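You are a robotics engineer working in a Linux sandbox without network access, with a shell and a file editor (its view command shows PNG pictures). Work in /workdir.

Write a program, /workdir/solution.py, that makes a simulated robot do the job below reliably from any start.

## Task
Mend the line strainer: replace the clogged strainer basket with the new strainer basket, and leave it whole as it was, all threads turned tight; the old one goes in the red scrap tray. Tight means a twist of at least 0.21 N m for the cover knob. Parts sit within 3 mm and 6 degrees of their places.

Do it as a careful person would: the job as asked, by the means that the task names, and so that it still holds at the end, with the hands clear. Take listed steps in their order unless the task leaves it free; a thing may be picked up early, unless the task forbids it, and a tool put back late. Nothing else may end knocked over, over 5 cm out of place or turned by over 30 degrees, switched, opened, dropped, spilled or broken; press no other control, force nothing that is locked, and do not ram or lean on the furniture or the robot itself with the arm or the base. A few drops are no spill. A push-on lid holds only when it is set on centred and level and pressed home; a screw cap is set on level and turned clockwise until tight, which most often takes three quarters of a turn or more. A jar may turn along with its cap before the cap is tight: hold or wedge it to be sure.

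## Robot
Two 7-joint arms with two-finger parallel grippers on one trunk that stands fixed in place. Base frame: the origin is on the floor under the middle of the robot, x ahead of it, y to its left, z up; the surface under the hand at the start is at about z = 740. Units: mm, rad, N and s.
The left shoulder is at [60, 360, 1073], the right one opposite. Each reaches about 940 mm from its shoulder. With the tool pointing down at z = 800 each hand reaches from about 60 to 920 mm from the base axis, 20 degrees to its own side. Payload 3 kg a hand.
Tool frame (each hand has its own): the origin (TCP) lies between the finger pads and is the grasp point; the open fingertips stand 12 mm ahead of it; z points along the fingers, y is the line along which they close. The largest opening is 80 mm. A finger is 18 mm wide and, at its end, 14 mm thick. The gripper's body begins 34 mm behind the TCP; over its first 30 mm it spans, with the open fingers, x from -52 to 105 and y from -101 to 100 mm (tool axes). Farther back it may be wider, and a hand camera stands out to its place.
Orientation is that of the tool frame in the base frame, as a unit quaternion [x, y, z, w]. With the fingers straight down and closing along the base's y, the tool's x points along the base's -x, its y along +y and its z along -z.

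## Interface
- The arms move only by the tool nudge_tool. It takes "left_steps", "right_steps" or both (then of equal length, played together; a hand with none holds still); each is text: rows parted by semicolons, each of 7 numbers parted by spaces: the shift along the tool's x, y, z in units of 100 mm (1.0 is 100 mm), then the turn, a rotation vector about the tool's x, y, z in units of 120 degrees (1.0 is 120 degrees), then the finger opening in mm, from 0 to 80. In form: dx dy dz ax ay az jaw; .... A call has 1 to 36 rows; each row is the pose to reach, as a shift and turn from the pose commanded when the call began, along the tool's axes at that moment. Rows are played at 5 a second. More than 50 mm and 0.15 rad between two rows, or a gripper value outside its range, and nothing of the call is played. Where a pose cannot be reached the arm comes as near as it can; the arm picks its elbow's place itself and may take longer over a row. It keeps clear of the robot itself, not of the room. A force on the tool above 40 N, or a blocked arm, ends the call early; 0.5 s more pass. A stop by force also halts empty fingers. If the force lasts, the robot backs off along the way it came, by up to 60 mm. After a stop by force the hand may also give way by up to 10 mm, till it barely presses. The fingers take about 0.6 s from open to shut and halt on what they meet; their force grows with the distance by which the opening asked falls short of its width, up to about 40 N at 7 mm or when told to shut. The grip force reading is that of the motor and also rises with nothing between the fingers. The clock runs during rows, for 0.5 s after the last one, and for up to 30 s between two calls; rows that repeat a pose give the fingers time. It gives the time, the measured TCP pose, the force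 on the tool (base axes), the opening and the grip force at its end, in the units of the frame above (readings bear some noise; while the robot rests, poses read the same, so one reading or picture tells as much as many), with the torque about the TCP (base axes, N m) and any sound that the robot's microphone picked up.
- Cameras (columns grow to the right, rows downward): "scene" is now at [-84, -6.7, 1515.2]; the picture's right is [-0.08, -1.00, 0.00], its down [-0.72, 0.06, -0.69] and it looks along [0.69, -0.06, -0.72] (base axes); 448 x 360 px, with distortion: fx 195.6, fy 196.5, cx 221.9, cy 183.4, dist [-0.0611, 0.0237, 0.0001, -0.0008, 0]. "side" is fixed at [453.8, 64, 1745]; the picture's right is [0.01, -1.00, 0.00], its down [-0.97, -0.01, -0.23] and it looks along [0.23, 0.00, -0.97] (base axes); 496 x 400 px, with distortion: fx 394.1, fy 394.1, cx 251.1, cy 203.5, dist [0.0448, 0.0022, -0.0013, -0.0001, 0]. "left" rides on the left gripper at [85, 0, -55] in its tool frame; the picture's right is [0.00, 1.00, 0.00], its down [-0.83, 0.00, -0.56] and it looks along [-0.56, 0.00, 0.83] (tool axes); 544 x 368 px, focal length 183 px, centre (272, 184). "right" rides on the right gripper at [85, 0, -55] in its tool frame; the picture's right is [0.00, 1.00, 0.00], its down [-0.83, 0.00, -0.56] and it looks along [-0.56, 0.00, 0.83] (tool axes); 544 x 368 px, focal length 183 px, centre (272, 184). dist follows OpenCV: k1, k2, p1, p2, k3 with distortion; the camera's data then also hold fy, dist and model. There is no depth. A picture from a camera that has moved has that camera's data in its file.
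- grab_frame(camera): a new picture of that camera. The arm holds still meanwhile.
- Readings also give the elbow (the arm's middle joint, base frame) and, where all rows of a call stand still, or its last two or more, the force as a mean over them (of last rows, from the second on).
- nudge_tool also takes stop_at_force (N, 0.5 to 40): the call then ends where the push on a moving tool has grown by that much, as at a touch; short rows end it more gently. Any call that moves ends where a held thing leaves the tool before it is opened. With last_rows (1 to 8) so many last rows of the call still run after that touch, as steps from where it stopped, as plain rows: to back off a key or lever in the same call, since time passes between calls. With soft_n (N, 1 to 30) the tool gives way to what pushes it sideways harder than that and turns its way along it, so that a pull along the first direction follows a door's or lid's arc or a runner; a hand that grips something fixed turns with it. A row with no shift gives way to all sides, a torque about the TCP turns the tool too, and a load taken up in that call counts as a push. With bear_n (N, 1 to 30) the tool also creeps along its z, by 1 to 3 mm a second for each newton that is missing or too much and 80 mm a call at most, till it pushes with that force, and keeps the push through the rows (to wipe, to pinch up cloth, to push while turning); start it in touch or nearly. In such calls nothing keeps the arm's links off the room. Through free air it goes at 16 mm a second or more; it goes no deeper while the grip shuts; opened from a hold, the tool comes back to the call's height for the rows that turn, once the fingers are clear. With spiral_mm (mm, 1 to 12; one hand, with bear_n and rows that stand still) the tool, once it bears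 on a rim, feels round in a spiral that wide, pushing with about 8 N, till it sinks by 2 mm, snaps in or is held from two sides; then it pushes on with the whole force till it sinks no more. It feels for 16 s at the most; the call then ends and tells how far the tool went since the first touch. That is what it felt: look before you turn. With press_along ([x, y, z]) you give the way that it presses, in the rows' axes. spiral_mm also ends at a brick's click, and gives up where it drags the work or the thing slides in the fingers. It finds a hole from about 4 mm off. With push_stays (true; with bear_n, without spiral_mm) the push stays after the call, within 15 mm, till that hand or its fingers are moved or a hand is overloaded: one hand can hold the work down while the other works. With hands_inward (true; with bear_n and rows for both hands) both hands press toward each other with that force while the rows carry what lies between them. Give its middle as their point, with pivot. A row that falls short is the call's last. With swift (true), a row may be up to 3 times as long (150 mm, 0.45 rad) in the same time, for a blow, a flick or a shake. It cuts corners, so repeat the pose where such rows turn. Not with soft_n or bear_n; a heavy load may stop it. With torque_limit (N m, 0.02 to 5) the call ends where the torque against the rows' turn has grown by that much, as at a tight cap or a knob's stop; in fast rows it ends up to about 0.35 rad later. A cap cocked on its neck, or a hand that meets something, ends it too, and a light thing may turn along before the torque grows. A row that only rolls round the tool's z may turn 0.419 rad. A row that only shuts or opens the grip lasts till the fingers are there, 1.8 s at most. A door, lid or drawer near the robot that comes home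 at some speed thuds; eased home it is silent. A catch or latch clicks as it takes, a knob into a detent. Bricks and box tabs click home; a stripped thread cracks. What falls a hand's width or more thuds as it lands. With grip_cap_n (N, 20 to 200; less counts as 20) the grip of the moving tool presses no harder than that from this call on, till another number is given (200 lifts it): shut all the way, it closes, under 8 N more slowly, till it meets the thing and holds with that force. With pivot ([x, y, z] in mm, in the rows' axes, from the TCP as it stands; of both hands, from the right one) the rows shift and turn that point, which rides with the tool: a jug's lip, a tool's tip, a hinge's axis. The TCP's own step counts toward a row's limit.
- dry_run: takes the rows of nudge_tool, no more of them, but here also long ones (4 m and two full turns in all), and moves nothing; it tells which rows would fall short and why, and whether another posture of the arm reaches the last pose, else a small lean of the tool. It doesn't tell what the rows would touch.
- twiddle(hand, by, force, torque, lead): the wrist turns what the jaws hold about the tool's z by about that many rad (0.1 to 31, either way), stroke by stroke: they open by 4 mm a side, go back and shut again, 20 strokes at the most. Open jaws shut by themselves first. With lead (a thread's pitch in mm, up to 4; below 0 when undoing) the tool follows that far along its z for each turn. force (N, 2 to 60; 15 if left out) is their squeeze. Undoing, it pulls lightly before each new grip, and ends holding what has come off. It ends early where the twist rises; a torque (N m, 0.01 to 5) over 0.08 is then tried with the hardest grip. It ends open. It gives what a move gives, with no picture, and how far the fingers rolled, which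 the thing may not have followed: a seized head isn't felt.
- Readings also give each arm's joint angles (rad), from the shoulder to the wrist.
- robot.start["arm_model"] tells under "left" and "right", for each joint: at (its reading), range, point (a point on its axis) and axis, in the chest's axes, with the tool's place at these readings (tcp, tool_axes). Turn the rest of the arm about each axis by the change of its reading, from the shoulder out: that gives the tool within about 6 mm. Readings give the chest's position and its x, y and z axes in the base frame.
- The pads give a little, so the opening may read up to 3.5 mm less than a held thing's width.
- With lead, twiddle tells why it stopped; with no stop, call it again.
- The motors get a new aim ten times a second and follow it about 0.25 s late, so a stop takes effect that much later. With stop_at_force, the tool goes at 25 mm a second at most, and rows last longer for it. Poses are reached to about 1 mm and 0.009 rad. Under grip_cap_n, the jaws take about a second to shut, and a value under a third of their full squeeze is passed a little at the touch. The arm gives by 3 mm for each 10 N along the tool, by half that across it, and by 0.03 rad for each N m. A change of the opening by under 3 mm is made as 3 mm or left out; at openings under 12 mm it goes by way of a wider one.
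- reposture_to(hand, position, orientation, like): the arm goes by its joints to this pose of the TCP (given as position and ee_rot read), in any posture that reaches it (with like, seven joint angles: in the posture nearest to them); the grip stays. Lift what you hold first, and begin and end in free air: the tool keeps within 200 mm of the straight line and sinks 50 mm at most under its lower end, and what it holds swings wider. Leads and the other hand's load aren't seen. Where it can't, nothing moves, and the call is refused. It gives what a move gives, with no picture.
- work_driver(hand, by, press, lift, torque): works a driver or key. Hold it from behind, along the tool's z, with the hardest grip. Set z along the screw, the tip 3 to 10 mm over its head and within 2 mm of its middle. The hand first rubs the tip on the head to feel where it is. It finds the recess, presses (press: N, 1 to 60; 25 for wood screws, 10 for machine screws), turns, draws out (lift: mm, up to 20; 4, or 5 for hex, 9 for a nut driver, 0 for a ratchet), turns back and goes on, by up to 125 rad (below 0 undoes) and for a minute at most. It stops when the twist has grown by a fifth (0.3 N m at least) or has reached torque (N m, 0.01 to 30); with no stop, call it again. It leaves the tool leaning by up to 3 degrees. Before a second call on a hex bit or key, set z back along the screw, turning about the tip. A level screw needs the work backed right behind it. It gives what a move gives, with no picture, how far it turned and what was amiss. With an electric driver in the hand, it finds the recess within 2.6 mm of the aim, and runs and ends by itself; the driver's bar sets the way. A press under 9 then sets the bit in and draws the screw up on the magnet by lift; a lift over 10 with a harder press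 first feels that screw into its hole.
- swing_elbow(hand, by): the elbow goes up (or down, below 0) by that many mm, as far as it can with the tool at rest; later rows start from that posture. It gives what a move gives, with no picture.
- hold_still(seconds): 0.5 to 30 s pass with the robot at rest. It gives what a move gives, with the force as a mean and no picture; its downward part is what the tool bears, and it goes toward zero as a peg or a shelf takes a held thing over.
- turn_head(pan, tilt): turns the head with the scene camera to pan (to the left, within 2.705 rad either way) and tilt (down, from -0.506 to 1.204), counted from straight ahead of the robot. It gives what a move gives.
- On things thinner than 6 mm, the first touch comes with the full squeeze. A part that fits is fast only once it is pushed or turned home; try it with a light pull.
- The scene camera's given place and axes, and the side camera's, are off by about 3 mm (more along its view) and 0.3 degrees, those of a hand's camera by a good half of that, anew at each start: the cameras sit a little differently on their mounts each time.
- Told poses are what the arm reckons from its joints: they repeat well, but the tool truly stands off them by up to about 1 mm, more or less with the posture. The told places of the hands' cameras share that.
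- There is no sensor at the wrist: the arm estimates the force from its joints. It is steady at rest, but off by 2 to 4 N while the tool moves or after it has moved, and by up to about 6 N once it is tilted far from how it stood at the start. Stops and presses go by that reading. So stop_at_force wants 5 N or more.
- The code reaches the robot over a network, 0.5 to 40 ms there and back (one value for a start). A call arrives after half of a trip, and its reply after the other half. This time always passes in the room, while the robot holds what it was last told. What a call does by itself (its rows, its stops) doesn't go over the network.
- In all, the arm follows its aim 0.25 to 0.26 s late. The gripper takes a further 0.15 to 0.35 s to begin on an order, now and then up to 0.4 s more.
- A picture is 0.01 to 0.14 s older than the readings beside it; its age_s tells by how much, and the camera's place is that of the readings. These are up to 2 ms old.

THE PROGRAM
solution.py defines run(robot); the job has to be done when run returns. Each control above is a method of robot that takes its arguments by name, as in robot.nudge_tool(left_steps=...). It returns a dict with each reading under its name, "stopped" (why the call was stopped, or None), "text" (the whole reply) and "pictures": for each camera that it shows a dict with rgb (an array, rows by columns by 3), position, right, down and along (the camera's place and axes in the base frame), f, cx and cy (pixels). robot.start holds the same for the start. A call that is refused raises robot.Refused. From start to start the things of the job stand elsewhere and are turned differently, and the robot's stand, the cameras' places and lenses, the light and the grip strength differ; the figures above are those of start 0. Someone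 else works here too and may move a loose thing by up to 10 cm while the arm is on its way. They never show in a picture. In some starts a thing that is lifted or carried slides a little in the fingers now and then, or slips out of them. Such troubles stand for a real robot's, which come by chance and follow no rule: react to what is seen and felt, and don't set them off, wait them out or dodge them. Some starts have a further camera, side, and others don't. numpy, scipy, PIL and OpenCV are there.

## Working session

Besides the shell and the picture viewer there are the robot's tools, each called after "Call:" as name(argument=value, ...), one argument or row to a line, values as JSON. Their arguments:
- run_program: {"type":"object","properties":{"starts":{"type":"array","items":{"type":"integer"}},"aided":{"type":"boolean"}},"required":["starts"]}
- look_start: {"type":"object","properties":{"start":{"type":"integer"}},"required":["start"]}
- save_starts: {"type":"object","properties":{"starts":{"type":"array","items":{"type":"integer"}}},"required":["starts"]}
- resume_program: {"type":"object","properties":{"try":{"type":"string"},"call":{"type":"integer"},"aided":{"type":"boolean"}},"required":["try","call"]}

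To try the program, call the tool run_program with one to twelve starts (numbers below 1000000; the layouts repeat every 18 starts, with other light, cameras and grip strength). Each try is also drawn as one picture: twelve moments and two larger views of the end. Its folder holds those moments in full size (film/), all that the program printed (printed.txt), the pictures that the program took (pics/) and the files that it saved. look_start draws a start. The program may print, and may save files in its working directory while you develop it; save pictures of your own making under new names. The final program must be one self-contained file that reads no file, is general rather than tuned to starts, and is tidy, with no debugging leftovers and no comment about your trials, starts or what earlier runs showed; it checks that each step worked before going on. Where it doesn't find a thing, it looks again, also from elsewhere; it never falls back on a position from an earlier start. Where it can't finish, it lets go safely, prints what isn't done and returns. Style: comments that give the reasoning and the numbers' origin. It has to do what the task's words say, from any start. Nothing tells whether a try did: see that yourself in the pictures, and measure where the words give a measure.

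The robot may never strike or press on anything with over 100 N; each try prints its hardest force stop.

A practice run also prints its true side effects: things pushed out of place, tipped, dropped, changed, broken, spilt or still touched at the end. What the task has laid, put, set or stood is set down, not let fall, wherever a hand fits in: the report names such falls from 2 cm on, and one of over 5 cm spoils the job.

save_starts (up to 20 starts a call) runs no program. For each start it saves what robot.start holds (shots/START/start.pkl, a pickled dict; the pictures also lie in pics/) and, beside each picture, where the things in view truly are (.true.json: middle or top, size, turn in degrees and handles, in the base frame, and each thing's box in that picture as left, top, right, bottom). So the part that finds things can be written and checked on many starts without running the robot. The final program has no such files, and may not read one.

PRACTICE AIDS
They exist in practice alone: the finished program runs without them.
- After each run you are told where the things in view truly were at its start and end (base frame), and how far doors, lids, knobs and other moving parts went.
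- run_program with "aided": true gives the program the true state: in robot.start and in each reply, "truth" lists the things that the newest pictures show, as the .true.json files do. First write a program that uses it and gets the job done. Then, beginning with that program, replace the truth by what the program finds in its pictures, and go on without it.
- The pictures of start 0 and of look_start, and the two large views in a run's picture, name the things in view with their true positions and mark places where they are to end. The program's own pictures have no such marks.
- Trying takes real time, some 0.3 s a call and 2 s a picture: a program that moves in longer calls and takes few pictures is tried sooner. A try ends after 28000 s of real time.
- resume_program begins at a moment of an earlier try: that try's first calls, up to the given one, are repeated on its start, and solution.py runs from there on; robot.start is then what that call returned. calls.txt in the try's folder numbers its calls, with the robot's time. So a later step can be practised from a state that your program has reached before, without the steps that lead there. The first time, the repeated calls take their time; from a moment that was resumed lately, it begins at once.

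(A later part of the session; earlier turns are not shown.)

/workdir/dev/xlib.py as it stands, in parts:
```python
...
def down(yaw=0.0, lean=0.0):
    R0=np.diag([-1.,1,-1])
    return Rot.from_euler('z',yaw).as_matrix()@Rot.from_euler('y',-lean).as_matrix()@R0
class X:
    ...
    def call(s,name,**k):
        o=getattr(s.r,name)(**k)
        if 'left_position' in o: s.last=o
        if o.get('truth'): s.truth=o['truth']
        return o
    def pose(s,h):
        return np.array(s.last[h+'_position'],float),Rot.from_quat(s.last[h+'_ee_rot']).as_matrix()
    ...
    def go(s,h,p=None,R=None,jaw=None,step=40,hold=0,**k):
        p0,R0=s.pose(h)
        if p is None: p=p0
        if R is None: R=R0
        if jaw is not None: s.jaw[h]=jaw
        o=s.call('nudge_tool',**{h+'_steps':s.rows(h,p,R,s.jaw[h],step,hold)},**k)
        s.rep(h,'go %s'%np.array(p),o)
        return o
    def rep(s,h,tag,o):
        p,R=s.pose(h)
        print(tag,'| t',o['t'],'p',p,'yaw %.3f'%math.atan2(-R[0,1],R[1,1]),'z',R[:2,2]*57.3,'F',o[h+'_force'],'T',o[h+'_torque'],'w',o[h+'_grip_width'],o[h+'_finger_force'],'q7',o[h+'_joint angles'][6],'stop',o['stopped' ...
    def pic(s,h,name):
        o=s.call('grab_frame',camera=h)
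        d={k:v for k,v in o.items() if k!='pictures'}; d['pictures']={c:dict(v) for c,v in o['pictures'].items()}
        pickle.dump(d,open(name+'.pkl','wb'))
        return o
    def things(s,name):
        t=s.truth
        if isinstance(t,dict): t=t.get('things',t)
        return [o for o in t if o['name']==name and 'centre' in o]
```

```bash
cd /workdir; ls -R runs/002_start0 | head -60; cut -c1-260 runs/002_start0/printed.txt | grep -v '^right_\|^chest\|^head' | head -70; cat runs/002_start0/calls.txt | cut -c1-150
```

```text
runs/002_start0:
calls.txt
film
film.png
h900.pkl
h960.pkl
k857.pkl
k875.pkl
k900.pkl
kgrip.pkl
pics
printed.txt
solution.py
tw0.pkl

runs/002_start0/film:
00_0s.png
01_0s.png
02_5s.png
03_5s.png
04_5s.png
05_5s.png
06_73s.png
07_73s.png
08_73s.png
09_73s.png
10_73s.png
11_73s.png

runs/002_start0/pics:
000_left.json
000_left.png
000_right.json
000_right.png
000_scene.json
000_scene.png
000_side.json
000_side.png
003_left.json
003_left.png
005_left.json
005_left.png
008_left.json
008_left.png
010_left.json
010_left.png
012_left.json
012_left.png
014_left.json
014_left.png
017_left.json
017_left.png
[{'name': 'new strainer basket', 'centre': [595.0, 159.0, 789.0], 'size': [42.0, 42.0, 99.0], 'yaw': 168.0, 'tilt': 0, 'foot_top_z': [740.0, 839.0]}, {'name': 'strainer cover', 'centre': [720.0, 50.0, 853.0], 'size': [142.0, 58.0, 34.0], 'yaw': -90.0, 'tilt': 
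['Refused', 'start']
go [ 500 -400 1050] | t 1.9 p [ 499.1 -400.1 1050.3] yaw 0.000 z [0.11 0.23] F [0.3, -0.4, 0.5] T [0.1, 0.03, 0.09] w 80.0 0.1 q7 -0.056 stop None []
t: 1.9
left_position: [613.7, 245.0, 1038.9]
left_ee_rot: [0.0, 1.0, 0.0, 0.0]
left_force: [-0.2, -0.8, -0.8]
left_torque: [-0.04, -0.16, 0.1]
left_grip_width: 80.0
left_finger_force: 0.2
left_joint angles: [0.122, 0.084, 0.086, 2.049, -0.009, 1.007, 0.211]
left_elbow: [167.0, 339.9, 1381.0]
right joints allow a turn about the tool's z of: [2.269, -4.363]
['stopped', 'text', 't', 'left_position', 'left_ee_rot', 'left_force', 'left_torque', 'left_grip_width', 'left_finger_force', 'left_joint angles', 'left_elbow', 'right_position', 'right_ee_rot', 'right_force', 'right_torque', 'right_grip_width', 'right_finger_
go [720  50 960] | t 3.6 p [720.1  50.5 960. ] yaw -0.000 z [-0.11  0.11] F [-0.6, -1.7, -1.7] T [-0.01, -0.23, 0.03] w 80.0 0.0 q7 0.492 stop None []
go [720  50 900] | t 4.5 p [719.6  49.4 899.9] yaw -0.000 z [0. 0.] F [1.0, -0.5, 1.2] T [0.02, 0.08, 0.06] w 80.0 0.1 q7 0.496 stop None []
go [720 108 900] | t 5.5 p [720.1 107.7 899.9] yaw -0.002 z [-0.   -0.11] F [-0.7, -3.0, -0.8] T [0.28, -0.08, 0.03] w 50.0 0.1 q7 0.417 stop None []
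go [720 108 875] | t 6.3 p [720.6 108.3 874.4] yaw -0.000 z [0. 0.] F [0.2, -1.1, -0.7] T [0.11, -0.02, -0.07] w 50.0 0.2 q7 0.421 stop None []
go [720 108 857] | t 7.5 p [720.  108.9 859. ] yaw -0.000 z [ 0.11 -0.11] F [1.0, -0.5, 2.3] T [0.05, -0.18, -0.02] w 49.8 0.0 q7 0.421 stop None []
go [720.  108.9 859. ] | t 8.7 p [719.7 108.  858.2] yaw -0.000 z [0. 0.] F [1.7, -2.0, 0.7] T [0.19, 0.11, 0.03] w 31.0 39.7 q7 0.424 stop None []
t: 73.0
left_position: [719.9, 108.3, 860.6]
left_ee_rot: [0.769, -0.639, -0.008, 0.003]
left_force: [-2.1, -1.9, -0.1]
left_mean force: [-2.06, -1.85, -0.06]
left_torque: [-0.02, -0.32, 0.05]
left_grip_width: 48.5
left_finger_force: 0.1
left_joint angles: [0.571, 0.757, -0.257, 1.52, 0.223, 0.911, 1.995]
left_elbow: [303.1, 229.1, 1247.8]
fingers rolled: -14.312
strokes: 6
tw | t 73.0 p [719.9 108.3 860.6] yaw 1.755 z [-0.92  0.32] F [-2.1, -1.9, -0.1] T [-0.02, -0.32, 0.05] w 48.5 0.1 q7 1.995 stop None []
[{'name': 'new strainer basket', 'centre': [595.0, 159.0, 789.0], 'size': [42.0, 42.0, 99.0], 'yaw': 168.0, 'tilt': 0, 'foot_top_z': [740.0, 839.0]}, {'name': 'strainer cover', 'centre': [720.0, 50.0, 853.0], 'size': [142.0, 58.0, 34.0], 'yaw': -90.0, 'tilt': 
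Traceback (most recent call last):
  File "solution.py", line 61, in run
    if o['left_grip_width']<34: break
       ~^^^^^^^^^^^^^^^^^^^
KeyError: 'left_grip_width'
1 1.9 s nudge_tool
2 3.6 s nudge_tool
3 3.6 s grab_frame
4 4.5 s nudge_tool
5 4.5 s grab_frame
6 5.5 s nudge_tool
7 5.5 s grab_frame
8 6.3 s nudge_tool
9 6.3 s grab_frame
10 7.5 s nudge_tool
11 7.5 s grab_frame
12 8.7 s nudge_tool
13 8.7 s grab_frame
14 73.0 s twiddle
15 73.0 s grab_frame
```

```bash
cd /workdir; cat > mont.py <<'E'
import sys
from PIL import Image, ImageDraw
# mont.py out cols scale crop files...
out,cols,k,crop=sys.argv[1],int(sys.argv[2]),float(sys.argv[3]),sys.argv[4]
ims=[]
for f in sys.argv[5:]:
    im=Image.open(f).convert('RGB')
    if crop!='-': im=im.crop(tuple(map(int,crop.split(','))))
    im=im.resize((int(im.width*k),int(im.height*k)),Image.LANCZOS)
    ImageDraw.Draw(im).text((2,2),f[-28:],fill=(255,255,0)); ims.append(im)
W,H=max(i.width for i in ims),max(i.height for i in ims)
M=Image.new('RGB',(W*cols,H*((len(ims)+cols-1)//cols)))
for i,im in enumerate(ims): M.paste(im,((i%cols)*W,(i//cols)*H))
M.save(out)
E
R=runs/002_start0/pics; python3 mont.py v/a.png 2 2 70,70,470,340 $R/003_left.png $R/005_left.png $R/008_left.png $R/012_left.png $R/014_left.png $R/017_left.png; grep -v '^right_\|^chest\|^head' runs/002_start0/printed.txt | sed -n 12,14p | cut -c1-1500
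```

```text
left_elbow: [167.0, 339.9, 1381.0]
right joints allow a turn about the tool's z of: [2.269, -4.363]
['stopped', 'text', 't', 'left_position', 'left_ee_rot', 'left_force', 'left_torque', 'left_grip_width', 'left_finger_force', 'left_joint angles', 'left_elbow', 'right_position', 'right_ee_rot', 'right_force', 'right_torque', 'right_grip_width', 'right_finger_force', 'right_joint angles', 'right_elbow', "right joints allow a turn about the tool's z of", 'chest position', 'chest axes', 'head pan, tilt', 'truth', 'pictures']
```

View /workdir/v/a.png

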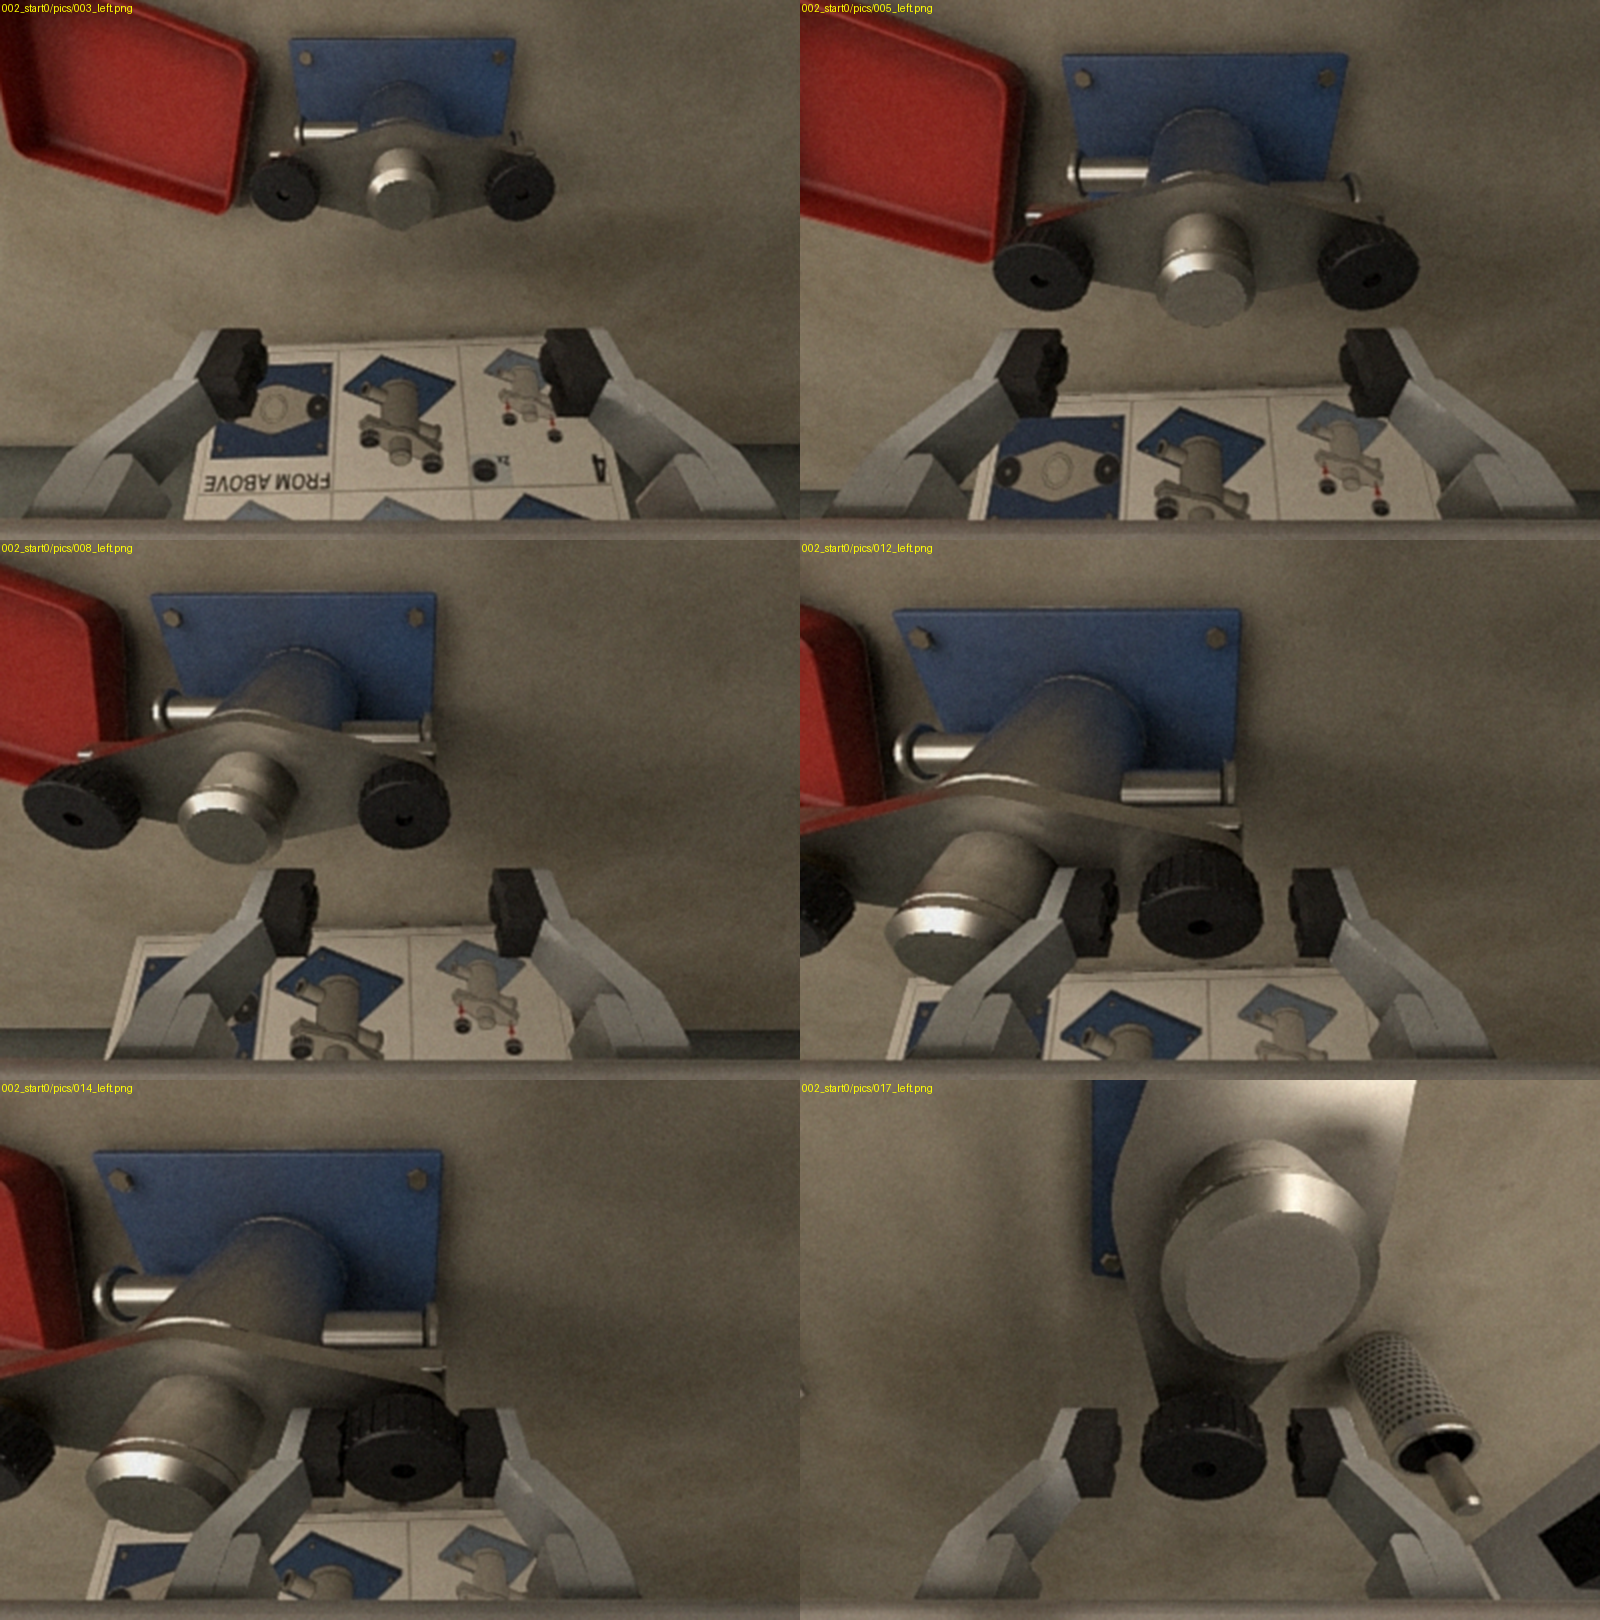

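```bash
cd /workdir; python3 - <<'E'
s=open('dev/xlib.py').read()
s=s.replace("pickle.dump(d,open(name+'.pkl','wb'))","d['last']={k:v for k,v in s.last.items() if k not in('pictures','text','truth')}\n        pickle.dump(d,open(name+'.pkl','wb'))")
s=s.replace("    def things(s,name):","""    def show(s,*names):
        for t in s.truth:
            if 'centre' in t and any(n in t['name'] for n in names): print('   T',t['name'],t['centre'],t['size'],t['yaw'],t['tilt'],t['foot_top_z'])
    def extra(s,o):
        print('   ',[l for l in o['text'].split('\\n') if not l.startswith(('left_','right_','chest','head','t:'))])
    def things(s,name):""")
open('dev/xlib.py','w').write(s)
E
cat > dev/e1.py <<'E'
def run(robot):
    x=X(robot)
    x.call('hold_still',seconds=0.5)
    x.jaw['left']=44
    for i in range(8):
        o=x.call('twiddle',hand='left',by=-31,force=30,lead=-1.0)
        x.extra(o); x.rep('left','tw',o)
        x.pic('left','tw%d'%i); x.show('knob')
        if o['left_grip_width']<34: break
    x.jaw['left']=0
    p,R=x.pose('left')
    x.go('left',p+[0,0,25]); x.pic('left','up'); x.show('knob')
    x.go('left',[720,108,900],down(0)); x.pic('left','up2'); x.show('knob')
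E
cat dev/xlib.py dev/e1.py > solution.py
```

```text
(no output)
```

Call:
resume_program(
  try="002_start0",
  call=14,
  aided=true,
)

```text
start 0: the program ran to its end; ended at 201 s after 9 calls; force stops 0; side effects: strainer knob0 is still touched; picture: runs/003_start0/film.png
truly, at the start (base frame, mm): new strainer basket middle [595.0, 159.0, 789.0], turned 168.0 degrees; strainer cover middle [720.0, 50.0, 853.0], turned -90.0 degrees; cover knob middle [720.0, 108.0, 852.0], turned -90.0 degrees; cover knob middle [720.0, -8.0, 852.0], turned -90.0 degrees; red scrap tray top [704.0, -138.0, 744.0], turned -111.0 degrees; red scrap tray middle [704.0, -138.0, 755.0], turned -111.0 degrees; strainer housing middle [720.0, 50.0, 799.0], turned -90.0 degrees
truly, at the end (base frame, mm): new strainer basket middle [595.0, 159.0, 789.0], turned 168.0 degrees; strainer cover middle [720.0, 50.0, 853.0], turned -90.0 degrees; cover knob middle [720.0, 108.0, 894.0], turned -91.0 degrees; cover knob middle [720.0, -8.0, 852.0], turned -90.0 degrees; red scrap tray top [704.0, -138.0, 744.0], turned -111.0 degrees; strainer housing middle [720.0, 50.0, 799.0], turned -90.0 degrees; red scrap tray middle [704.0, -138.0, 755.0], turned -111.0 degrees; leaflet middle [1069.0, 49.0, 873.0], turned -87.0 degrees
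    ['fingers rolled: -12.566', 'strokes: 5']
tw | t 136.5 p [719.6 108.4 862.3] yaw 1.763 z [-0.19  0.31] F [0.1, -1.2, -1.2] T [-0.01, 0.07, 0.05] w 48.2 0.1 q7 2.0 stop None []
   T cover knob [719.0, 108.0, 856.0] [32.0, 32.0, 18.0] 10.0 0 [847.0, 865.0]
   T cover knob [720.0, -8.0, 852.0] [32.0, 32.0, 18.0] -90.0 0 [843.0, 861.0]
    ['fingers rolled: -12.566', 'strokes: 5', 'stopped: it has come off its thread and is still held']
tw | t 196.7 p [719.7 108.7 869.6] yaw 1.761 z [-0.09  0.07] F [1.2, -0.4, -0.4] T [0.07, 0.02, 0.07] w 31.2 26.9 q7 1.993 stop it has come off its thread and is still held []
   T cover knob [719.0, 109.0, 863.0] [32.0, 32.0, 18.0] 10.0 1 [854.0, 872.0]
   T cover knob [720.0, -8.0, 852.0] [32.0, 32.0, 18.0] -90.0 0 [843.0, 861.0]
go [719.7 108.7 894.6] | t 197.9 p [719.6 108.3 893.8] yaw 1.761 z [-0.09  0.07] F [0.0, -1.8, -1.1] T [0.16, -0.07, -0.05] w 31.0 39.3 q7 1.998 stop None []
   T cover knob [719.0, 109.0, 888.0] [32.0, 32.0, 18.0] 10.0 1 [878.0, 897.0]
   T cover knob [720.0, -8.0, 852.0] [32.0, 32.0, 18.0] -90.0 0 [843.0, 861.0]
go [720 108 900] | t 201.0 p [720.  107.8 900.4] yaw 0.006 z [-0.11 -0.  ] F [0.8, -0.3, -0.5] T [-0.12, 0.04, -0.13] w 31.0 38.8 q7 0.382 stop None []
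   T cover knob [720.0, 108.0, 894.0] [32.0, 32.0, 18.0] -91.0 0 [885.0, 903.0]
   T cover knob [720.0, -8.0, 852.0] [32.0, 32.0, 18.0] -90.0 0 [843.0, 861.0]
```

```bash
cd /workdir; cat > dev/e1.py <<'E'
def run(robot):
    x=X(robot)
    x.call('hold_still',seconds=0.5)
    x.jaw['left']=0
    x.go('left',[640,280,900],down(0)); x.go('left',[640,280,770]); x.pic('left','a1')
    x.go('left',[640,280,750],stop_at_force=6); x.show('knob')
    x.go('left',jaw=44); x.pic('left','a2'); x.show('knob')
    x.go('left',[640,280,800]); x.pic('left','a3')
    x.go('left',[640,280,900]); x.pic('left','a4')
    x.go('left',[720,-8,900]); x.go('left',[720,-8,857],step=20); x.go('left',jaw=0)
    for i in range(8):
        o=x.call('twiddle',hand='left',by=-31,force=30,lead=-1.0)
        x.extra(o); x.rep('left','tw',o)
        x.pic('left','tw%d'%i); x.show('knob')
        if o['left_grip_width']<34: break
    p,R=x.pose('left')
    x.go('left',p+[0,0,35]); x.go('left',[640,350,900],down(0)); x.go('left',[640,350,765])
    x.go('left',[640,350,750],stop_at_force=6); x.show('knob')
    x.go('left',jaw=50); x.go('left',[640,350,900]);x.go('left',[720,50,900]); x.pic('left','c1')
    x.go('left',[720,50,862],step=20); x.pic('left','c2'); x.go('left',jaw=0); x.pic('left','c3')
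    x.go('left',[720,50,875],step=5); x.pic('left','c4'); x.show('cover','clog')
    x.go('left',[720,50,900],step=10); x.pic('left','c5'); x.show('cover','clog')
    x.go('left',[720,50,930],step=20); x.pic('left','c6'); x.show('cover','clog')
    x.go('left',[740,300,930]); x.go('left',[740,300,780]);x.go('left',[740,300,755],stop_at_force=6); x.show('cover')
    x.go('left',jaw=50); x.pic('left','c7'); x.go('left',[740,300,830]); x.pic('left','c8');x.show('cover'); x.go('left',[740,300,900])
    x.go('left',[720,50,900]); x.pic('left','b1');  x.show('clog','hous')
    x.go('left',[780,50,900]); x.pic('left','b2');  x.show('clog','hous')
    x.go('left',[720,50,870]); x.pic('left','b3');  x.show('clog','hous')
E
cat dev/xlib.py dev/e1.py > solution.py; cat runs/003_start0/calls.txt | tail -4
```

```text
20 197.9 s nudge_tool
21 197.9 s grab_frame
22 201.0 s nudge_tool
23 201.0 s grab_frame
```

Call:
resume_program(
  try="003_start0",
  call=22,
  aided=true,
)

```text
start 0: the program ran to its end; ended at 430 s after 52 calls; force stops 0; side effects: none; picture: runs/004_start0/film.png
truly, at the start (base frame, mm): new strainer basket middle [595.0, 159.0, 789.0], turned 168.0 degrees; strainer cover middle [720.0, 50.0, 853.0], turned -90.0 degrees; cover knob middle [720.0, 108.0, 852.0], turned -90.0 degrees; cover knob middle [720.0, -8.0, 852.0], turned -90.0 degrees; red scrap tray top [704.0, -138.0, 744.0], turned -111.0 degrees; red scrap tray middle [704.0, -138.0, 755.0], turned -111.0 degrees; strainer housing middle [720.0, 50.0, 799.0], turned -90.0 degrees
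truly, at the end (base frame, mm): new strainer basket middle [595.0, 159.0, 789.0], turned 168.0 degrees; strainer cover middle [739.0, 299.0, 757.0], turned -90.0 degrees; cover knob middle [640.0, 279.0, 749.0], turned -91.0 degrees; cover knob middle [641.0, 351.0, 749.0], turned -91.0 degrees; clogged strainer basket middle [719.0, 50.0, 811.0], turned -90.0 degrees; red scrap tray top [704.0, -138.0, 744.0], turned -111.0 degrees; strainer housing middle [719.0, 50.0, 799.0], turned -90.0 degrees; red scrap tray middle [704.0, -138.0, 755.0], turned -111.0 degrees; leaflet middle [1069.0, 49.0, 873.0], turned -87.0 degrees
.3 929.1] yaw 0.006 z [-0.    0.23] F [0.4, -3.0, -2.4] T [0.45, 0.05, -0.01] w 33.8 40.1 q7 0.077 stop None []
go [740 300 780] | t 421.4 p [739.8 300.6 780. ] yaw 0.006 z [0.11 0.23] F [-0.1, -1.4, -3.5] T [0.16, 0.01, 0.14] w 33.8 40.7 q7 0.073 stop None []
go [740 300 755] | t 422.9 p [739.5 299.6 766.1] yaw 0.006 z [-0.    0.23] F [-0.4, -0.4, -1.3] T [0.03, 0.06, 0.04] w 33.8 39.7 q7 0.073 stop stopped in row 1 (left hand): the force on the tool changed by as much as was asked; the commanded pose now lies on the row's line, as far along as the tool got []
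   T strainer cover [739.0, 299.0, 757.0] [142.0, 58.0, 34.0] -90.0 0 [740.0, 774.0]
   T cover knob [640.0, 279.0, 749.0] [32.0, 32.0, 18.0] -91.0 0 [740.0, 758.0]
   T cover knob [641.0, 351.0, 749.0] [32.0, 32.0, 18.0] -91.0 0 [740.0, 758.0]
go [739.5 299.6 766.1] | t 424.0 p [739.6 299.6 766.1] yaw 0.006 z [-0.    0.23] F [-0.3, -0.7, 1.1] T [0.07, 0.06, 0.04] w 49.8 0.0 q7 0.073 stop None []
go [740 300 830] | t 425.1 p [740.1 300.9 830.1] yaw 0.006 z [-0.    0.23] F [0.8, -2.6, -0.2] T [0.25, 0.06, 0.09] w 49.8 0.2 q7 0.073 stop None []
   T strainer cover [739.0, 299.0, 757.0] [142.0, 58.0, 34.0] -90.0 0 [740.0, 774.0]
   T cover knob [640.0, 279.0, 749.0] [32.0, 32.0, 18.0] -91.0 0 [740.0, 758.0]
   T cover knob [641.0, 351.0, 749.0] [32.0, 32.0, 18.0] -91.0 0 [740.0, 758.0]
go [740 300 900] | t 426.2 p [740.  299.9 899.9] yaw 0.006 z [-0.    0.23] F [-1.5, -1.7, 0.9] T [0.01, -0.28, -0.11] w 49.8 0.1 q7 0.079 stop None []
go [720  50 900] | t 428.1 p [719.3  50.7 900.3] yaw 0.008 z [-0.12  0.34] F [-0.5, -1.4, -0.2] T [0.19, 0.06, -0.08] w 49.8 0.1 q7 0.457 stop None []
   T clogged strainer basket [719.0, 50.0, 811.0] [42.0, 42.0, 99.0] -90.0 0 [762.0, 861.0]
   T strainer housing [719.0, 50.0, 799.0] [150.0, 110.0, 118.0] -90.0 0 [740.0, 858.0]
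go [780  50 900] | t 429.1 p [780.1  49.3 900.5] yaw 0.004 z [-0.12  0.23] F [-0.8, -1.3, -0.1] T [0.13, -0.09, 0.07] w 49.8 0.2 q7 0.419 stop None []
   T clogged strainer basket [719.0, 50.0, 811.0] [42.0, 42.0, 99.0] -90.0 0 [762.0, 861.0]
   T strainer housing [719.0, 50.0, 799.0] [150.0, 110.0, 118.0] -90.0 0 [740.0, 858.0]
go [720  50 870] | t 430.0 p [719.6  49.6 870.3] yaw 0.006 z [0.23 0.12] F [1.8, -1.7, 0.2] T [0.12, 0.36, 0.1] w 49.8 0.2 q7 0.457 stop None []
   T clogged strainer basket [719.0, 50.0, 811.0] [42.0, 42.0, 99.0] -90.0 0 [762.0, 861.0]
   T strainer housing [719.0, 50.0, 799.0] [150.0, 110.0, 118.0] -90.0 0 [740.0, 858.0]
```

```bash
cd /workdir; cut -c1-230 runs/004_start0/printed.txt | grep -v "T cover knob \[640.0, 279\|T cover knob \[641" | head -48; cat > pk.py <<'E'
import sys,pickle
from PIL import Image, ImageDraw
out,cols,k,crop=sys.argv[1],int(sys.argv[2]),float(sys.argv[3]),sys.argv[4]
ims=[]
for f in sys.argv[5:]:
    d=pickle.load(open(f,'rb')); im=Image.fromarray(list(d['pictures'].values())[0]['rgb'])
    if crop!='-': im=im.crop(tuple(map(int,crop.split(','))))
    im=im.resize((int(im.width*k),int(im.height*k)),Image.LANCZOS)
    ImageDraw.Draw(im).text((2,2),f[-28:],fill=(255,255,0)); ims.append(im)
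W,H=max(i.width for i in ims),max(i.height for i in ims)
M=Image.new('RGB',(W*cols,H*((len(ims)+cols-1)//cols)))
for i,im in enumerate(ims): M.paste(im,((i%cols)*W,(i//cols)*H))
M.save(out)
E
R=runs/004_start0; python3 pk.py v/a.png 3 2 122,80,422,310 $R/{a1,a2,a3,c1,c3,c5,c6,c7,c8,b1,b2,b3}.pkl
```

```text
go [640 280 900] | t 203.5 p [639.2 280.9 900. ] yaw 0.004 z [ 0.12 -0.23] F [0.7, -2.9, -0.1] T [0.46, 0.02, 0.04] w 31.0 39.8 q7 0.131 stop None []
go [640 280 770] | t 204.8 p [640.5 279.6 769.5] yaw 0.004 z [ 0.23 -0.23] F [0.1, -1.4, 1.0] T [0.01, -0.08, -0.04] w 31.0 39.6 q7 0.131 stop None []
go [640 280 750] | t 206.3 p [640.  279.8 755.2] yaw 0.004 z [ 0.11 -0.11] F [-0.5, -1.1, -1.0] T [0.08, -0.25, -0.19] w 31.0 38.8 q7 0.131 stop stopped in row 1 (left hand): the force on the tool changed by as much as was asked; 
   T cover knob [640.0, 280.0, 749.0] [32.0, 32.0, 18.0] -91.0 0 [740.0, 758.0]
   T cover knob [720.0, -8.0, 852.0] [32.0, 32.0, 18.0] -90.0 0 [843.0, 861.0]
go [640.  279.8 755.2] | t 207.4 p [640.  279.7 755.1] yaw 0.004 z [ 0.11 -0.11] F [-0.5, -1.2, -0.7] T [0.08, -0.25, -0.2] w 44.0 0.1 q7 0.131 stop None []
   T cover knob [720.0, -8.0, 852.0] [32.0, 32.0, 18.0] -90.0 0 [843.0, 861.0]
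go [640 280 800] | t 208.3 p [639.3 280.7 800.4] yaw 0.004 z [ 0.11 -0.11] F [-1.6, -0.9, -1.7] T [0.02, -0.26, -0.11] w 44.0 0.1 q7 0.131 stop None []
go [640 280 900] | t 209.4 p [640.8 279.3 899.8] yaw 0.004 z [ 0.23 -0.11] F [-0.5, -1.3, -0.5] T [0.02, -0.16, -0.02] w 44.0 0.0 q7 0.136 stop None []
go [720  -8 900] | t 211.6 p [719.1  -7.5 900.2] yaw 0.006 z [0.11 0.  ] F [-0.9, -0.9, -1.3] T [0.02, -0.1, 0.07] w 44.0 0.0 q7 0.538 stop None []
go [720  -8 857] | t 212.7 p [720.1  -8.3 856.3] yaw 0.004 z [ 0.11 -0.11] F [0.3, -3.0, 0.0] T [0.42, 0.06, 0.08] w 44.0 0.0 q7 0.538 stop None []
go [720.1  -8.3 856.3] | t 214.3 p [719.8  -7.7 855.9] yaw 0.004 z [ 0.   -0.11] F [-1.1, 0.6, 0.8] T [0.1, -0.16, 0.12] w 31.2 39.5 q7 0.538 stop None []
    ['fingers rolled: -13.963', 'strokes: 5']
tw | t 276.5 p [720.3  -7.5 858.9] yaw 1.402 z [-0.71  0.3 ] F [0.7, -1.3, -0.9] T [0.15, -0.04, 0.03] w 48.5 0.0 q7 1.824 stop None []
   T cover knob [720.0, -8.0, 854.0] [32.0, 32.0, 18.0] -10.0 0 [845.0, 863.0]
    ['fingers rolled: -12.566', 'strokes: 5']
tw | t 340.2 p [719.4  -8.1 861.1] yaw 1.402 z [ 0.13 -0.34] F [-0.8, -1.2, 0.1] T [0.14, -0.13, -0.02] w 48.5 0.0 q7 1.822 stop None []
   T cover knob [719.0, -8.0, 856.0] [32.0, 32.0, 18.0] -10.0 0 [847.0, 865.0]
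    ['fingers rolled: -12.566', 'strokes: 5', 'stopped: it has come off its thread and is still held']
tw | t 401.6 p [719.8  -7.7 868.5] yaw 1.409 z [0.35 0.3 ] F [1.9, -1.8, -0.1] T [0.21, 0.09, -0.01] w 31.2 26.8 q7 1.836 stop it has come off its thread and is still held []
   T cover knob [720.0, -8.0, 863.0] [32.0, 32.0, 18.0] -10.0 0 [854.0, 872.0]
go [719.8  -7.7 903.5] | t 402.8 p [719.9  -8.2 903.7] yaw 1.409 z [0.35 0.3 ] F [-0.1, -0.5, -0.5] T [-0.17, -0.04, -0.02] w 31.0 39.3 q7 1.84 stop None []
go [640 350 900] | t 405.5 p [638.8 349.7 900.5] yaw 0.002 z [-0.    0.23] F [0.2, -2.2, -0.4] T [0.32, 0.08, 0.01] w 31.0 39.6 q7 -0.01 stop None []
go [640 350 765] | t 406.8 p [640.1 349.5 764.9] yaw 0.006 z [-0.    0.23] F [-0.8, -2.9, 0.4] T [0.36, -0.06, 0.22] w 31.0 39.0 q7 -0.033 stop None []
go [640 350 750] | t 408.2 p [640.8 350.9 754.8] yaw 0.006 z [-0.    0.23] F [0.4, -0.3, -0.1] T [0.05, -0.04, 0.11] w 31.0 39.0 q7 -0.035 stop stopped in row 1 (left hand): the force on the tool changed by as much as was asked; t
go [640.8 350.9 754.8] | t 409.1 p [640.8 350.9 754.8] yaw 0.006 z [-0.    0.23] F [0.6, -0.4, -0.3] T [0.06, -0.04, 0.1] w 50.0 0.1 q7 -0.035 stop None []
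go [640 350 900] | t 410.4 p [639.5 350.  899.7] yaw 0.006 z [-0.    0.23] F [1.4, -2.1, 0.0] T [0.18, 0.04, 0.01] w 50.0 0.1 q7 -0.005 stop None []
go [720  50 900] | t 412.5 p [718.4  49.6 900.8] yaw 0.006 z [-0.12  0.46] F [0.5, -1.6, 0.2] T [0.01, -0.01, -0.03] w 50.0 0.0 q7 0.456 stop None []
go [720  50 862] | t 413.4 p [720.6  50.  862.7] yaw 0.006 z [-0.    0.23] F [1.2, -2.0, 1.3] T [0.39, -0.03, 0.09] w 50.0 0.0 q7 0.452 stop None []
go [720.6  50.  862.7] | t 415.0 p [720.6  50.  862.4] yaw 0.006 z [-0.    0.23] F [1.6, -2.5, 1.0] T [0.39, 0.12, 0.02] w 33.8 40.1 q7 0.45 stop None []
go [720  50 875] | t 416.1 p [719.9  49.7 874.5] yaw 0.006 z [-0.12  0.23] F [0.6, -0.7, -4.0] T [-0.03, 0.05, -0.01] w 33.8 39.9 q7 0.452 stop None []
   T strainer cover [719.0, 49.0, 865.0] [142.0, 58.0, 34.0] -90.0 0 [848.0, 882.0]
   T clogged strainer basket [719.0, 50.0, 811.0] [42.0, 42.0, 99.0] -90.0 0 [762.0, 861.0]
go [720  50 900] | t 417.3 p [719.8  49.9 900.7] yaw 0.006 z [-0.    0.23] F [0.9, -0.6, -4.0] T [-0.03, -0.1, 0.09] w 33.8 40.3 q7 0.452 stop None []
   T strainer cover [719.0, 50.0, 891.0] [142.0, 58.0, 34.0] -90.0 0 [874.0, 908.0]
   T clogged strainer basket [719.0, 50.0, 811.0] [42.0, 42.0, 99.0] -90.0 0 [762.0, 861.0]
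go [720  50 930] | t 418.2 p [720.   50.4 929.4] yaw 0.006 z [-0.12  0.23] F [1.0, -2.2, -4.4] T [0.2, -0.09, -0.08] w 33.8 40.3 q7 0.452 stop None []
   T strainer cover [720.0, 50.0, 920.0] [142.0, 58.0, 34.0] -90.0 0 [903.0, 937.0]
   T clogged strainer basket [719.0, 50.0, 811.0] [42.0, 42.0, 99.0] -90.0 0 [762.0, 861.0]
go [740 300 930] | t 420.1 p [741.6 299.3 929.1] yaw 0.006 z [-0.    0.23] F [0.4, -3.0, -2.4] T [0.45, 0.05, -0.01] w 33.8 40.1 q7 0.077 stop None []
go [740 300 780] | t 421.4 p [739.8 300.6 780. ] yaw 0.006 z [0.11 0.23] F [-0.1, -1.4, -3.5] T [0.16, 0.01, 0.14] w 33.8 40.7 q7 0.073 stop None []
go [740 300 755] | t 422.9 p [739.5 299.6 766.1] yaw 0.006 z [-0.    0.23] F [-0.4, -0.4, -1.3] T [0.03, 0.06, 0.04] w 33.8 39.7 q7 0.073 stop stopped in row 1 (left hand): the force on the tool changed by as much as was asked; th
   T strainer cover [739.0, 299.0, 757.0] [142.0, 58.0, 34.0] -90.0 0 [740.0, 774.0]
go [739.5 299.6 766.1] | t 424.0 p [739.6 299.6 766.1] yaw 0.006 z [-0.    0.23] F [-0.3, -0.7, 1.1] T [0.07, 0.06, 0.04] w 49.8 0.0 q7 0.073 stop None []
go [740 300 830] | t 425.1 p [740.1 300.9 830.1] yaw 0.006 z [-0.    0.23] F [0.8, -2.6, -0.2] T [0.25, 0.06, 0.09] w 49.8 0.2 q7 0.073 stop None []
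   T strainer cover [739.0, 299.0, 757.0] [142.0, 58.0, 34.0] -90.0 0 [740.0, 774.0]
go [740 300 900] | t 426.2 p [740.  299.9 899.9] yaw 0.006 z [-0.    0.23] F [-1.5, -1.7, 0.9] T [0.01, -0.28, -0.11] w 49.8 0.1 q7 0.079 stop None []
go [720  50 900] | t 428.1 p [719.3  50.7 900.3] yaw 0.008 z [-0.12  0.34] F [-0.5, -1.4, -0.2] T [0.19, 0.06, -0.08] w 49.8 0.1 q7 0.457 stop None []
```

View /workdir/v/a.png

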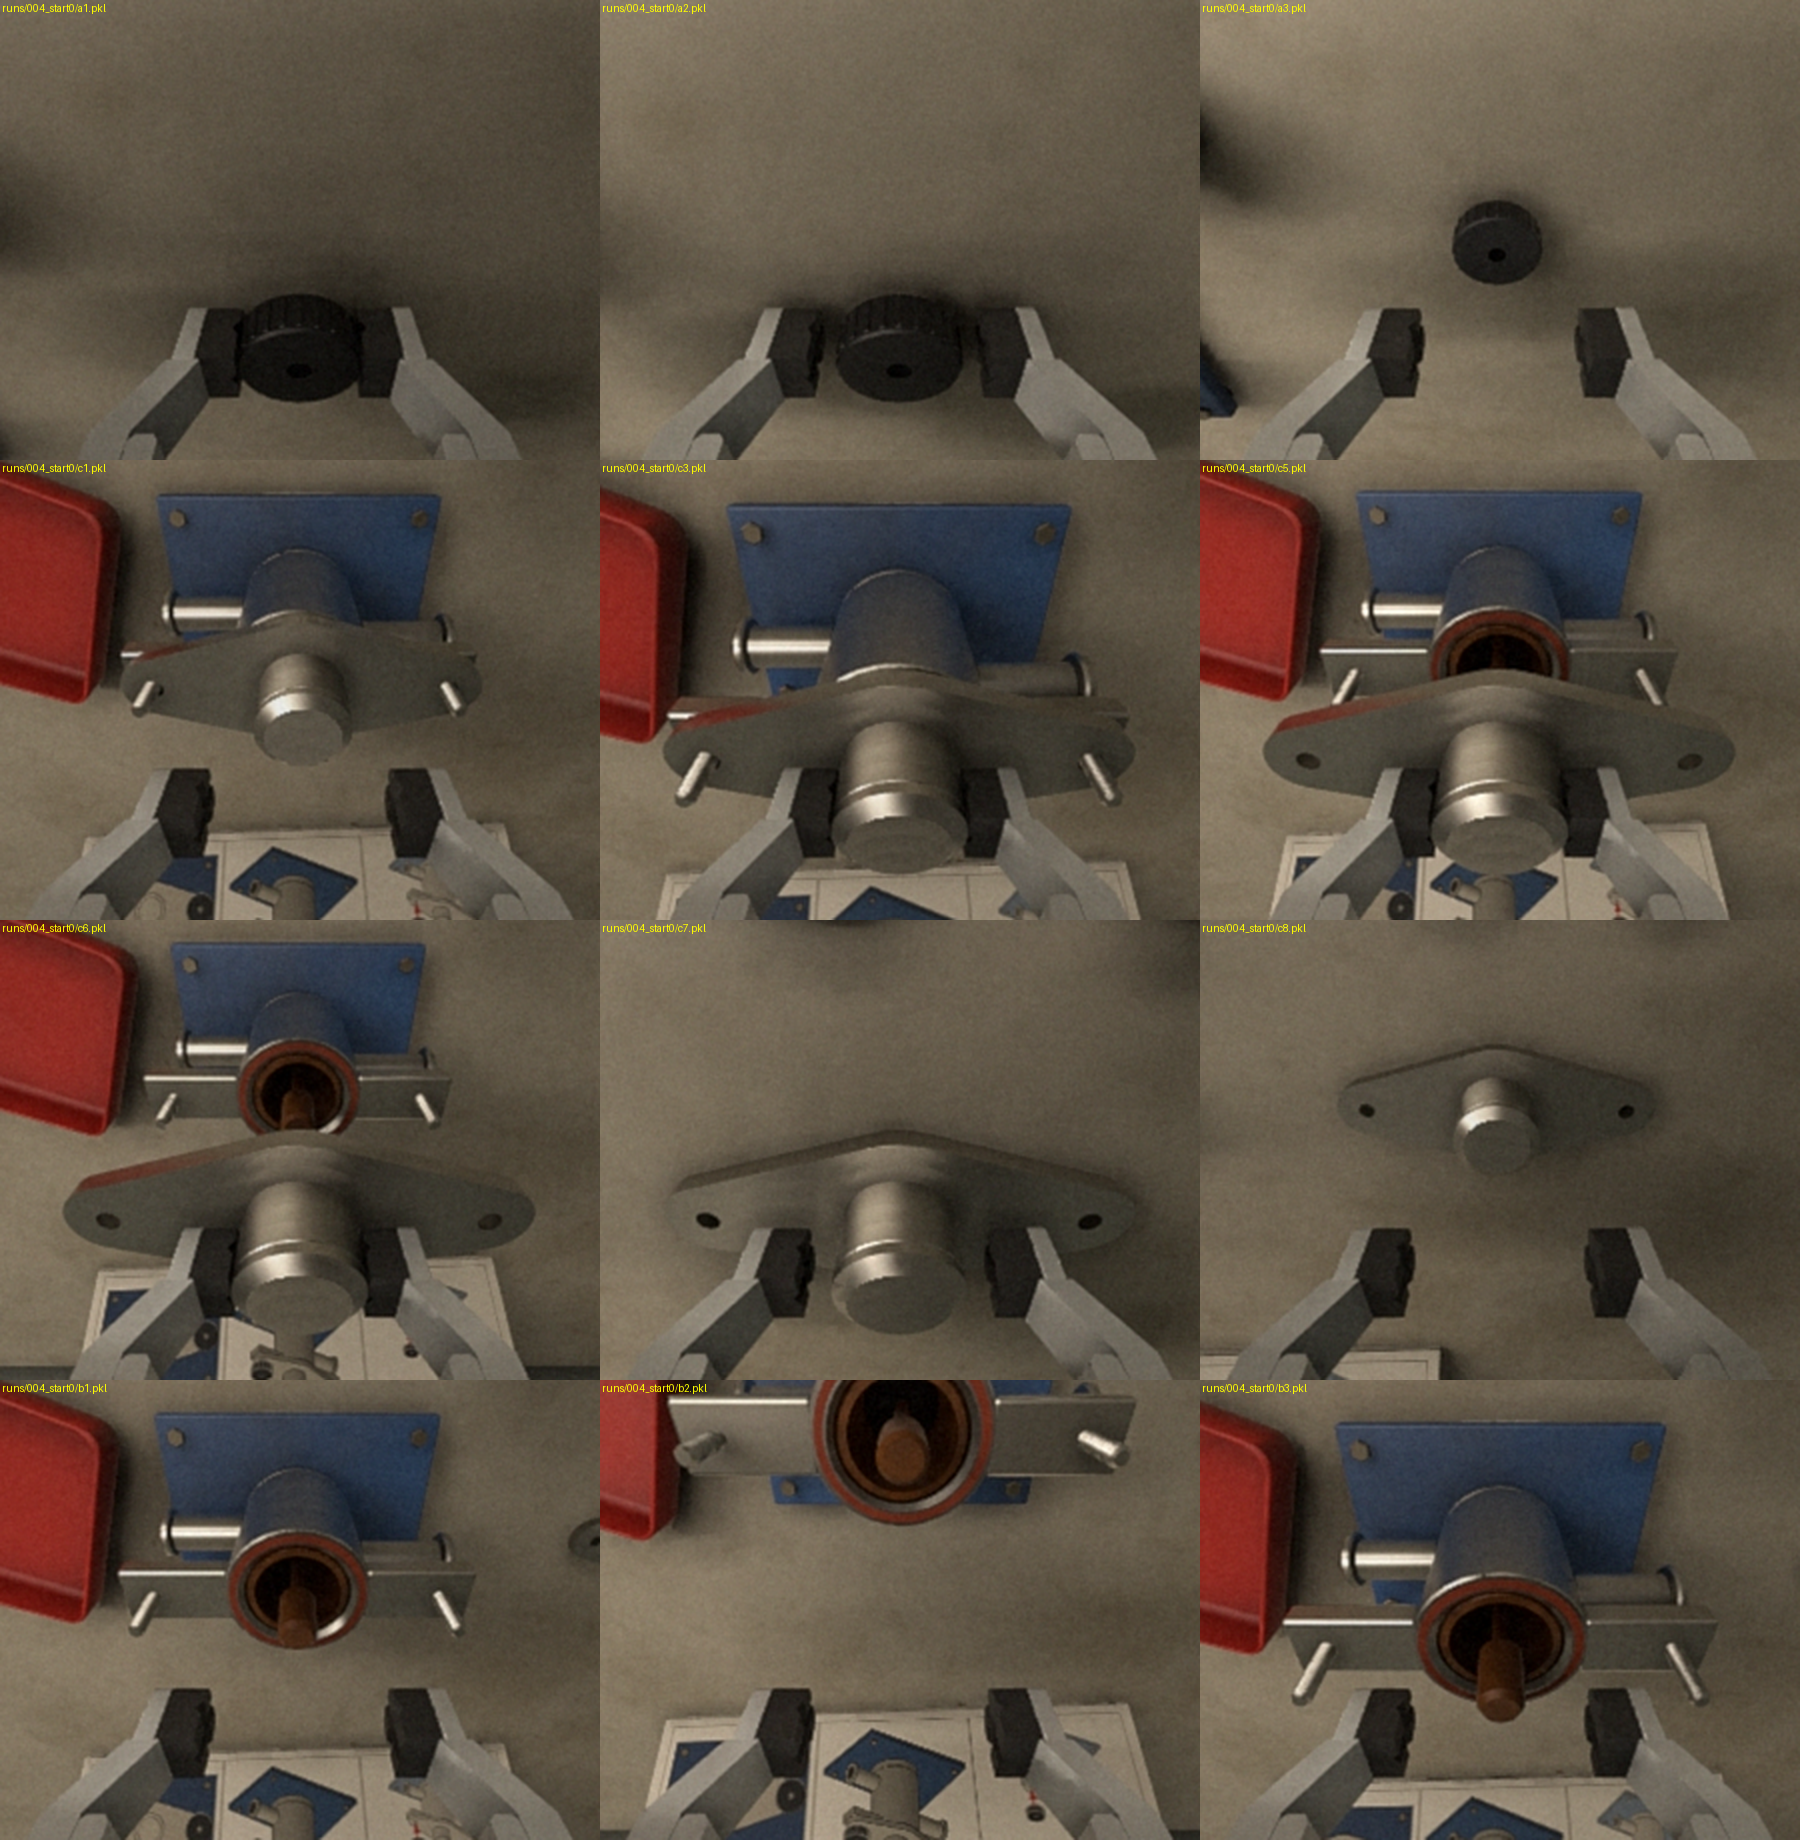

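```bash
cd /workdir; tail -2 runs/004_start0/calls.txt; cat > dev/e1.py <<'E'
def run(robot):
    x=X(robot)
    x.call('hold_still',seconds=0.5)
    x.jaw['left']=40
    x.go('left',[720,50,920]); x.go('left',[560,300,950])
    x.go('right',[720,50,950],down(0),jaw=40); x.go('right',[720,50,885]); x.pic('right','r0')
    x.go('right',[719.5,50,853],step=15); x.pic('right','r1'); x.go('right',jaw=0); x.pic('right','r2')
    x.go('right',[719.5,50,900],step=10); x.show('clog'); x.pic('right','r3')
    x.go('right',[719.5,50,965],step=15); x.show('clog','hous'); x.pic('right','r4')
    x.go('right',[704,-138,965]); x.pic('right','r5'); x.go('right',[704,-138,850]);  x.go('right',[704,-138,825],stop_at_force=6); x.show('clog'); x.pic('right','r6')
    x.go('right',jaw=40); x.go('right',[704,-138,900]); x.pic('right','r7'); x.show('clog')
    x.go('right',[720,50,900]); x.pic('right','r8'); x.go('right',[790,20,920]); x.pic('right','r9')
    x.go('right',[500,-400,1000])
    x.go('left',[595,159,950]); x.pic('left','n0'); x.go('left',[595,159,880]); x.pic('left','n1'); x.go('left',[595,159,850]); x.pic('left','n2')
    x.go('left',[595,159,831],step=15); x.pic('left','n3'); x.go('left',jaw=0); x.go('left',[595,159,965]); x.pic('left','n4'); x.show('new')
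    x.go('left',[719.5,50,965]); x.go('left',[719.5,50,940]); x.pic('left','n5'); x.show('new')
    x.go('left',[719.5,50,845],stop_at_force=6); x.show('new'); x.pic('left','n6')
    x.go('left',jaw=50); x.go('left',[719.5,50,900]); x.pic('left','n7'); x.show('new','hous')
E
cat dev/xlib.py dev/e1.py > solution.py
```

```text
73 430.0 s nudge_tool
74 430.1 s grab_frame
```

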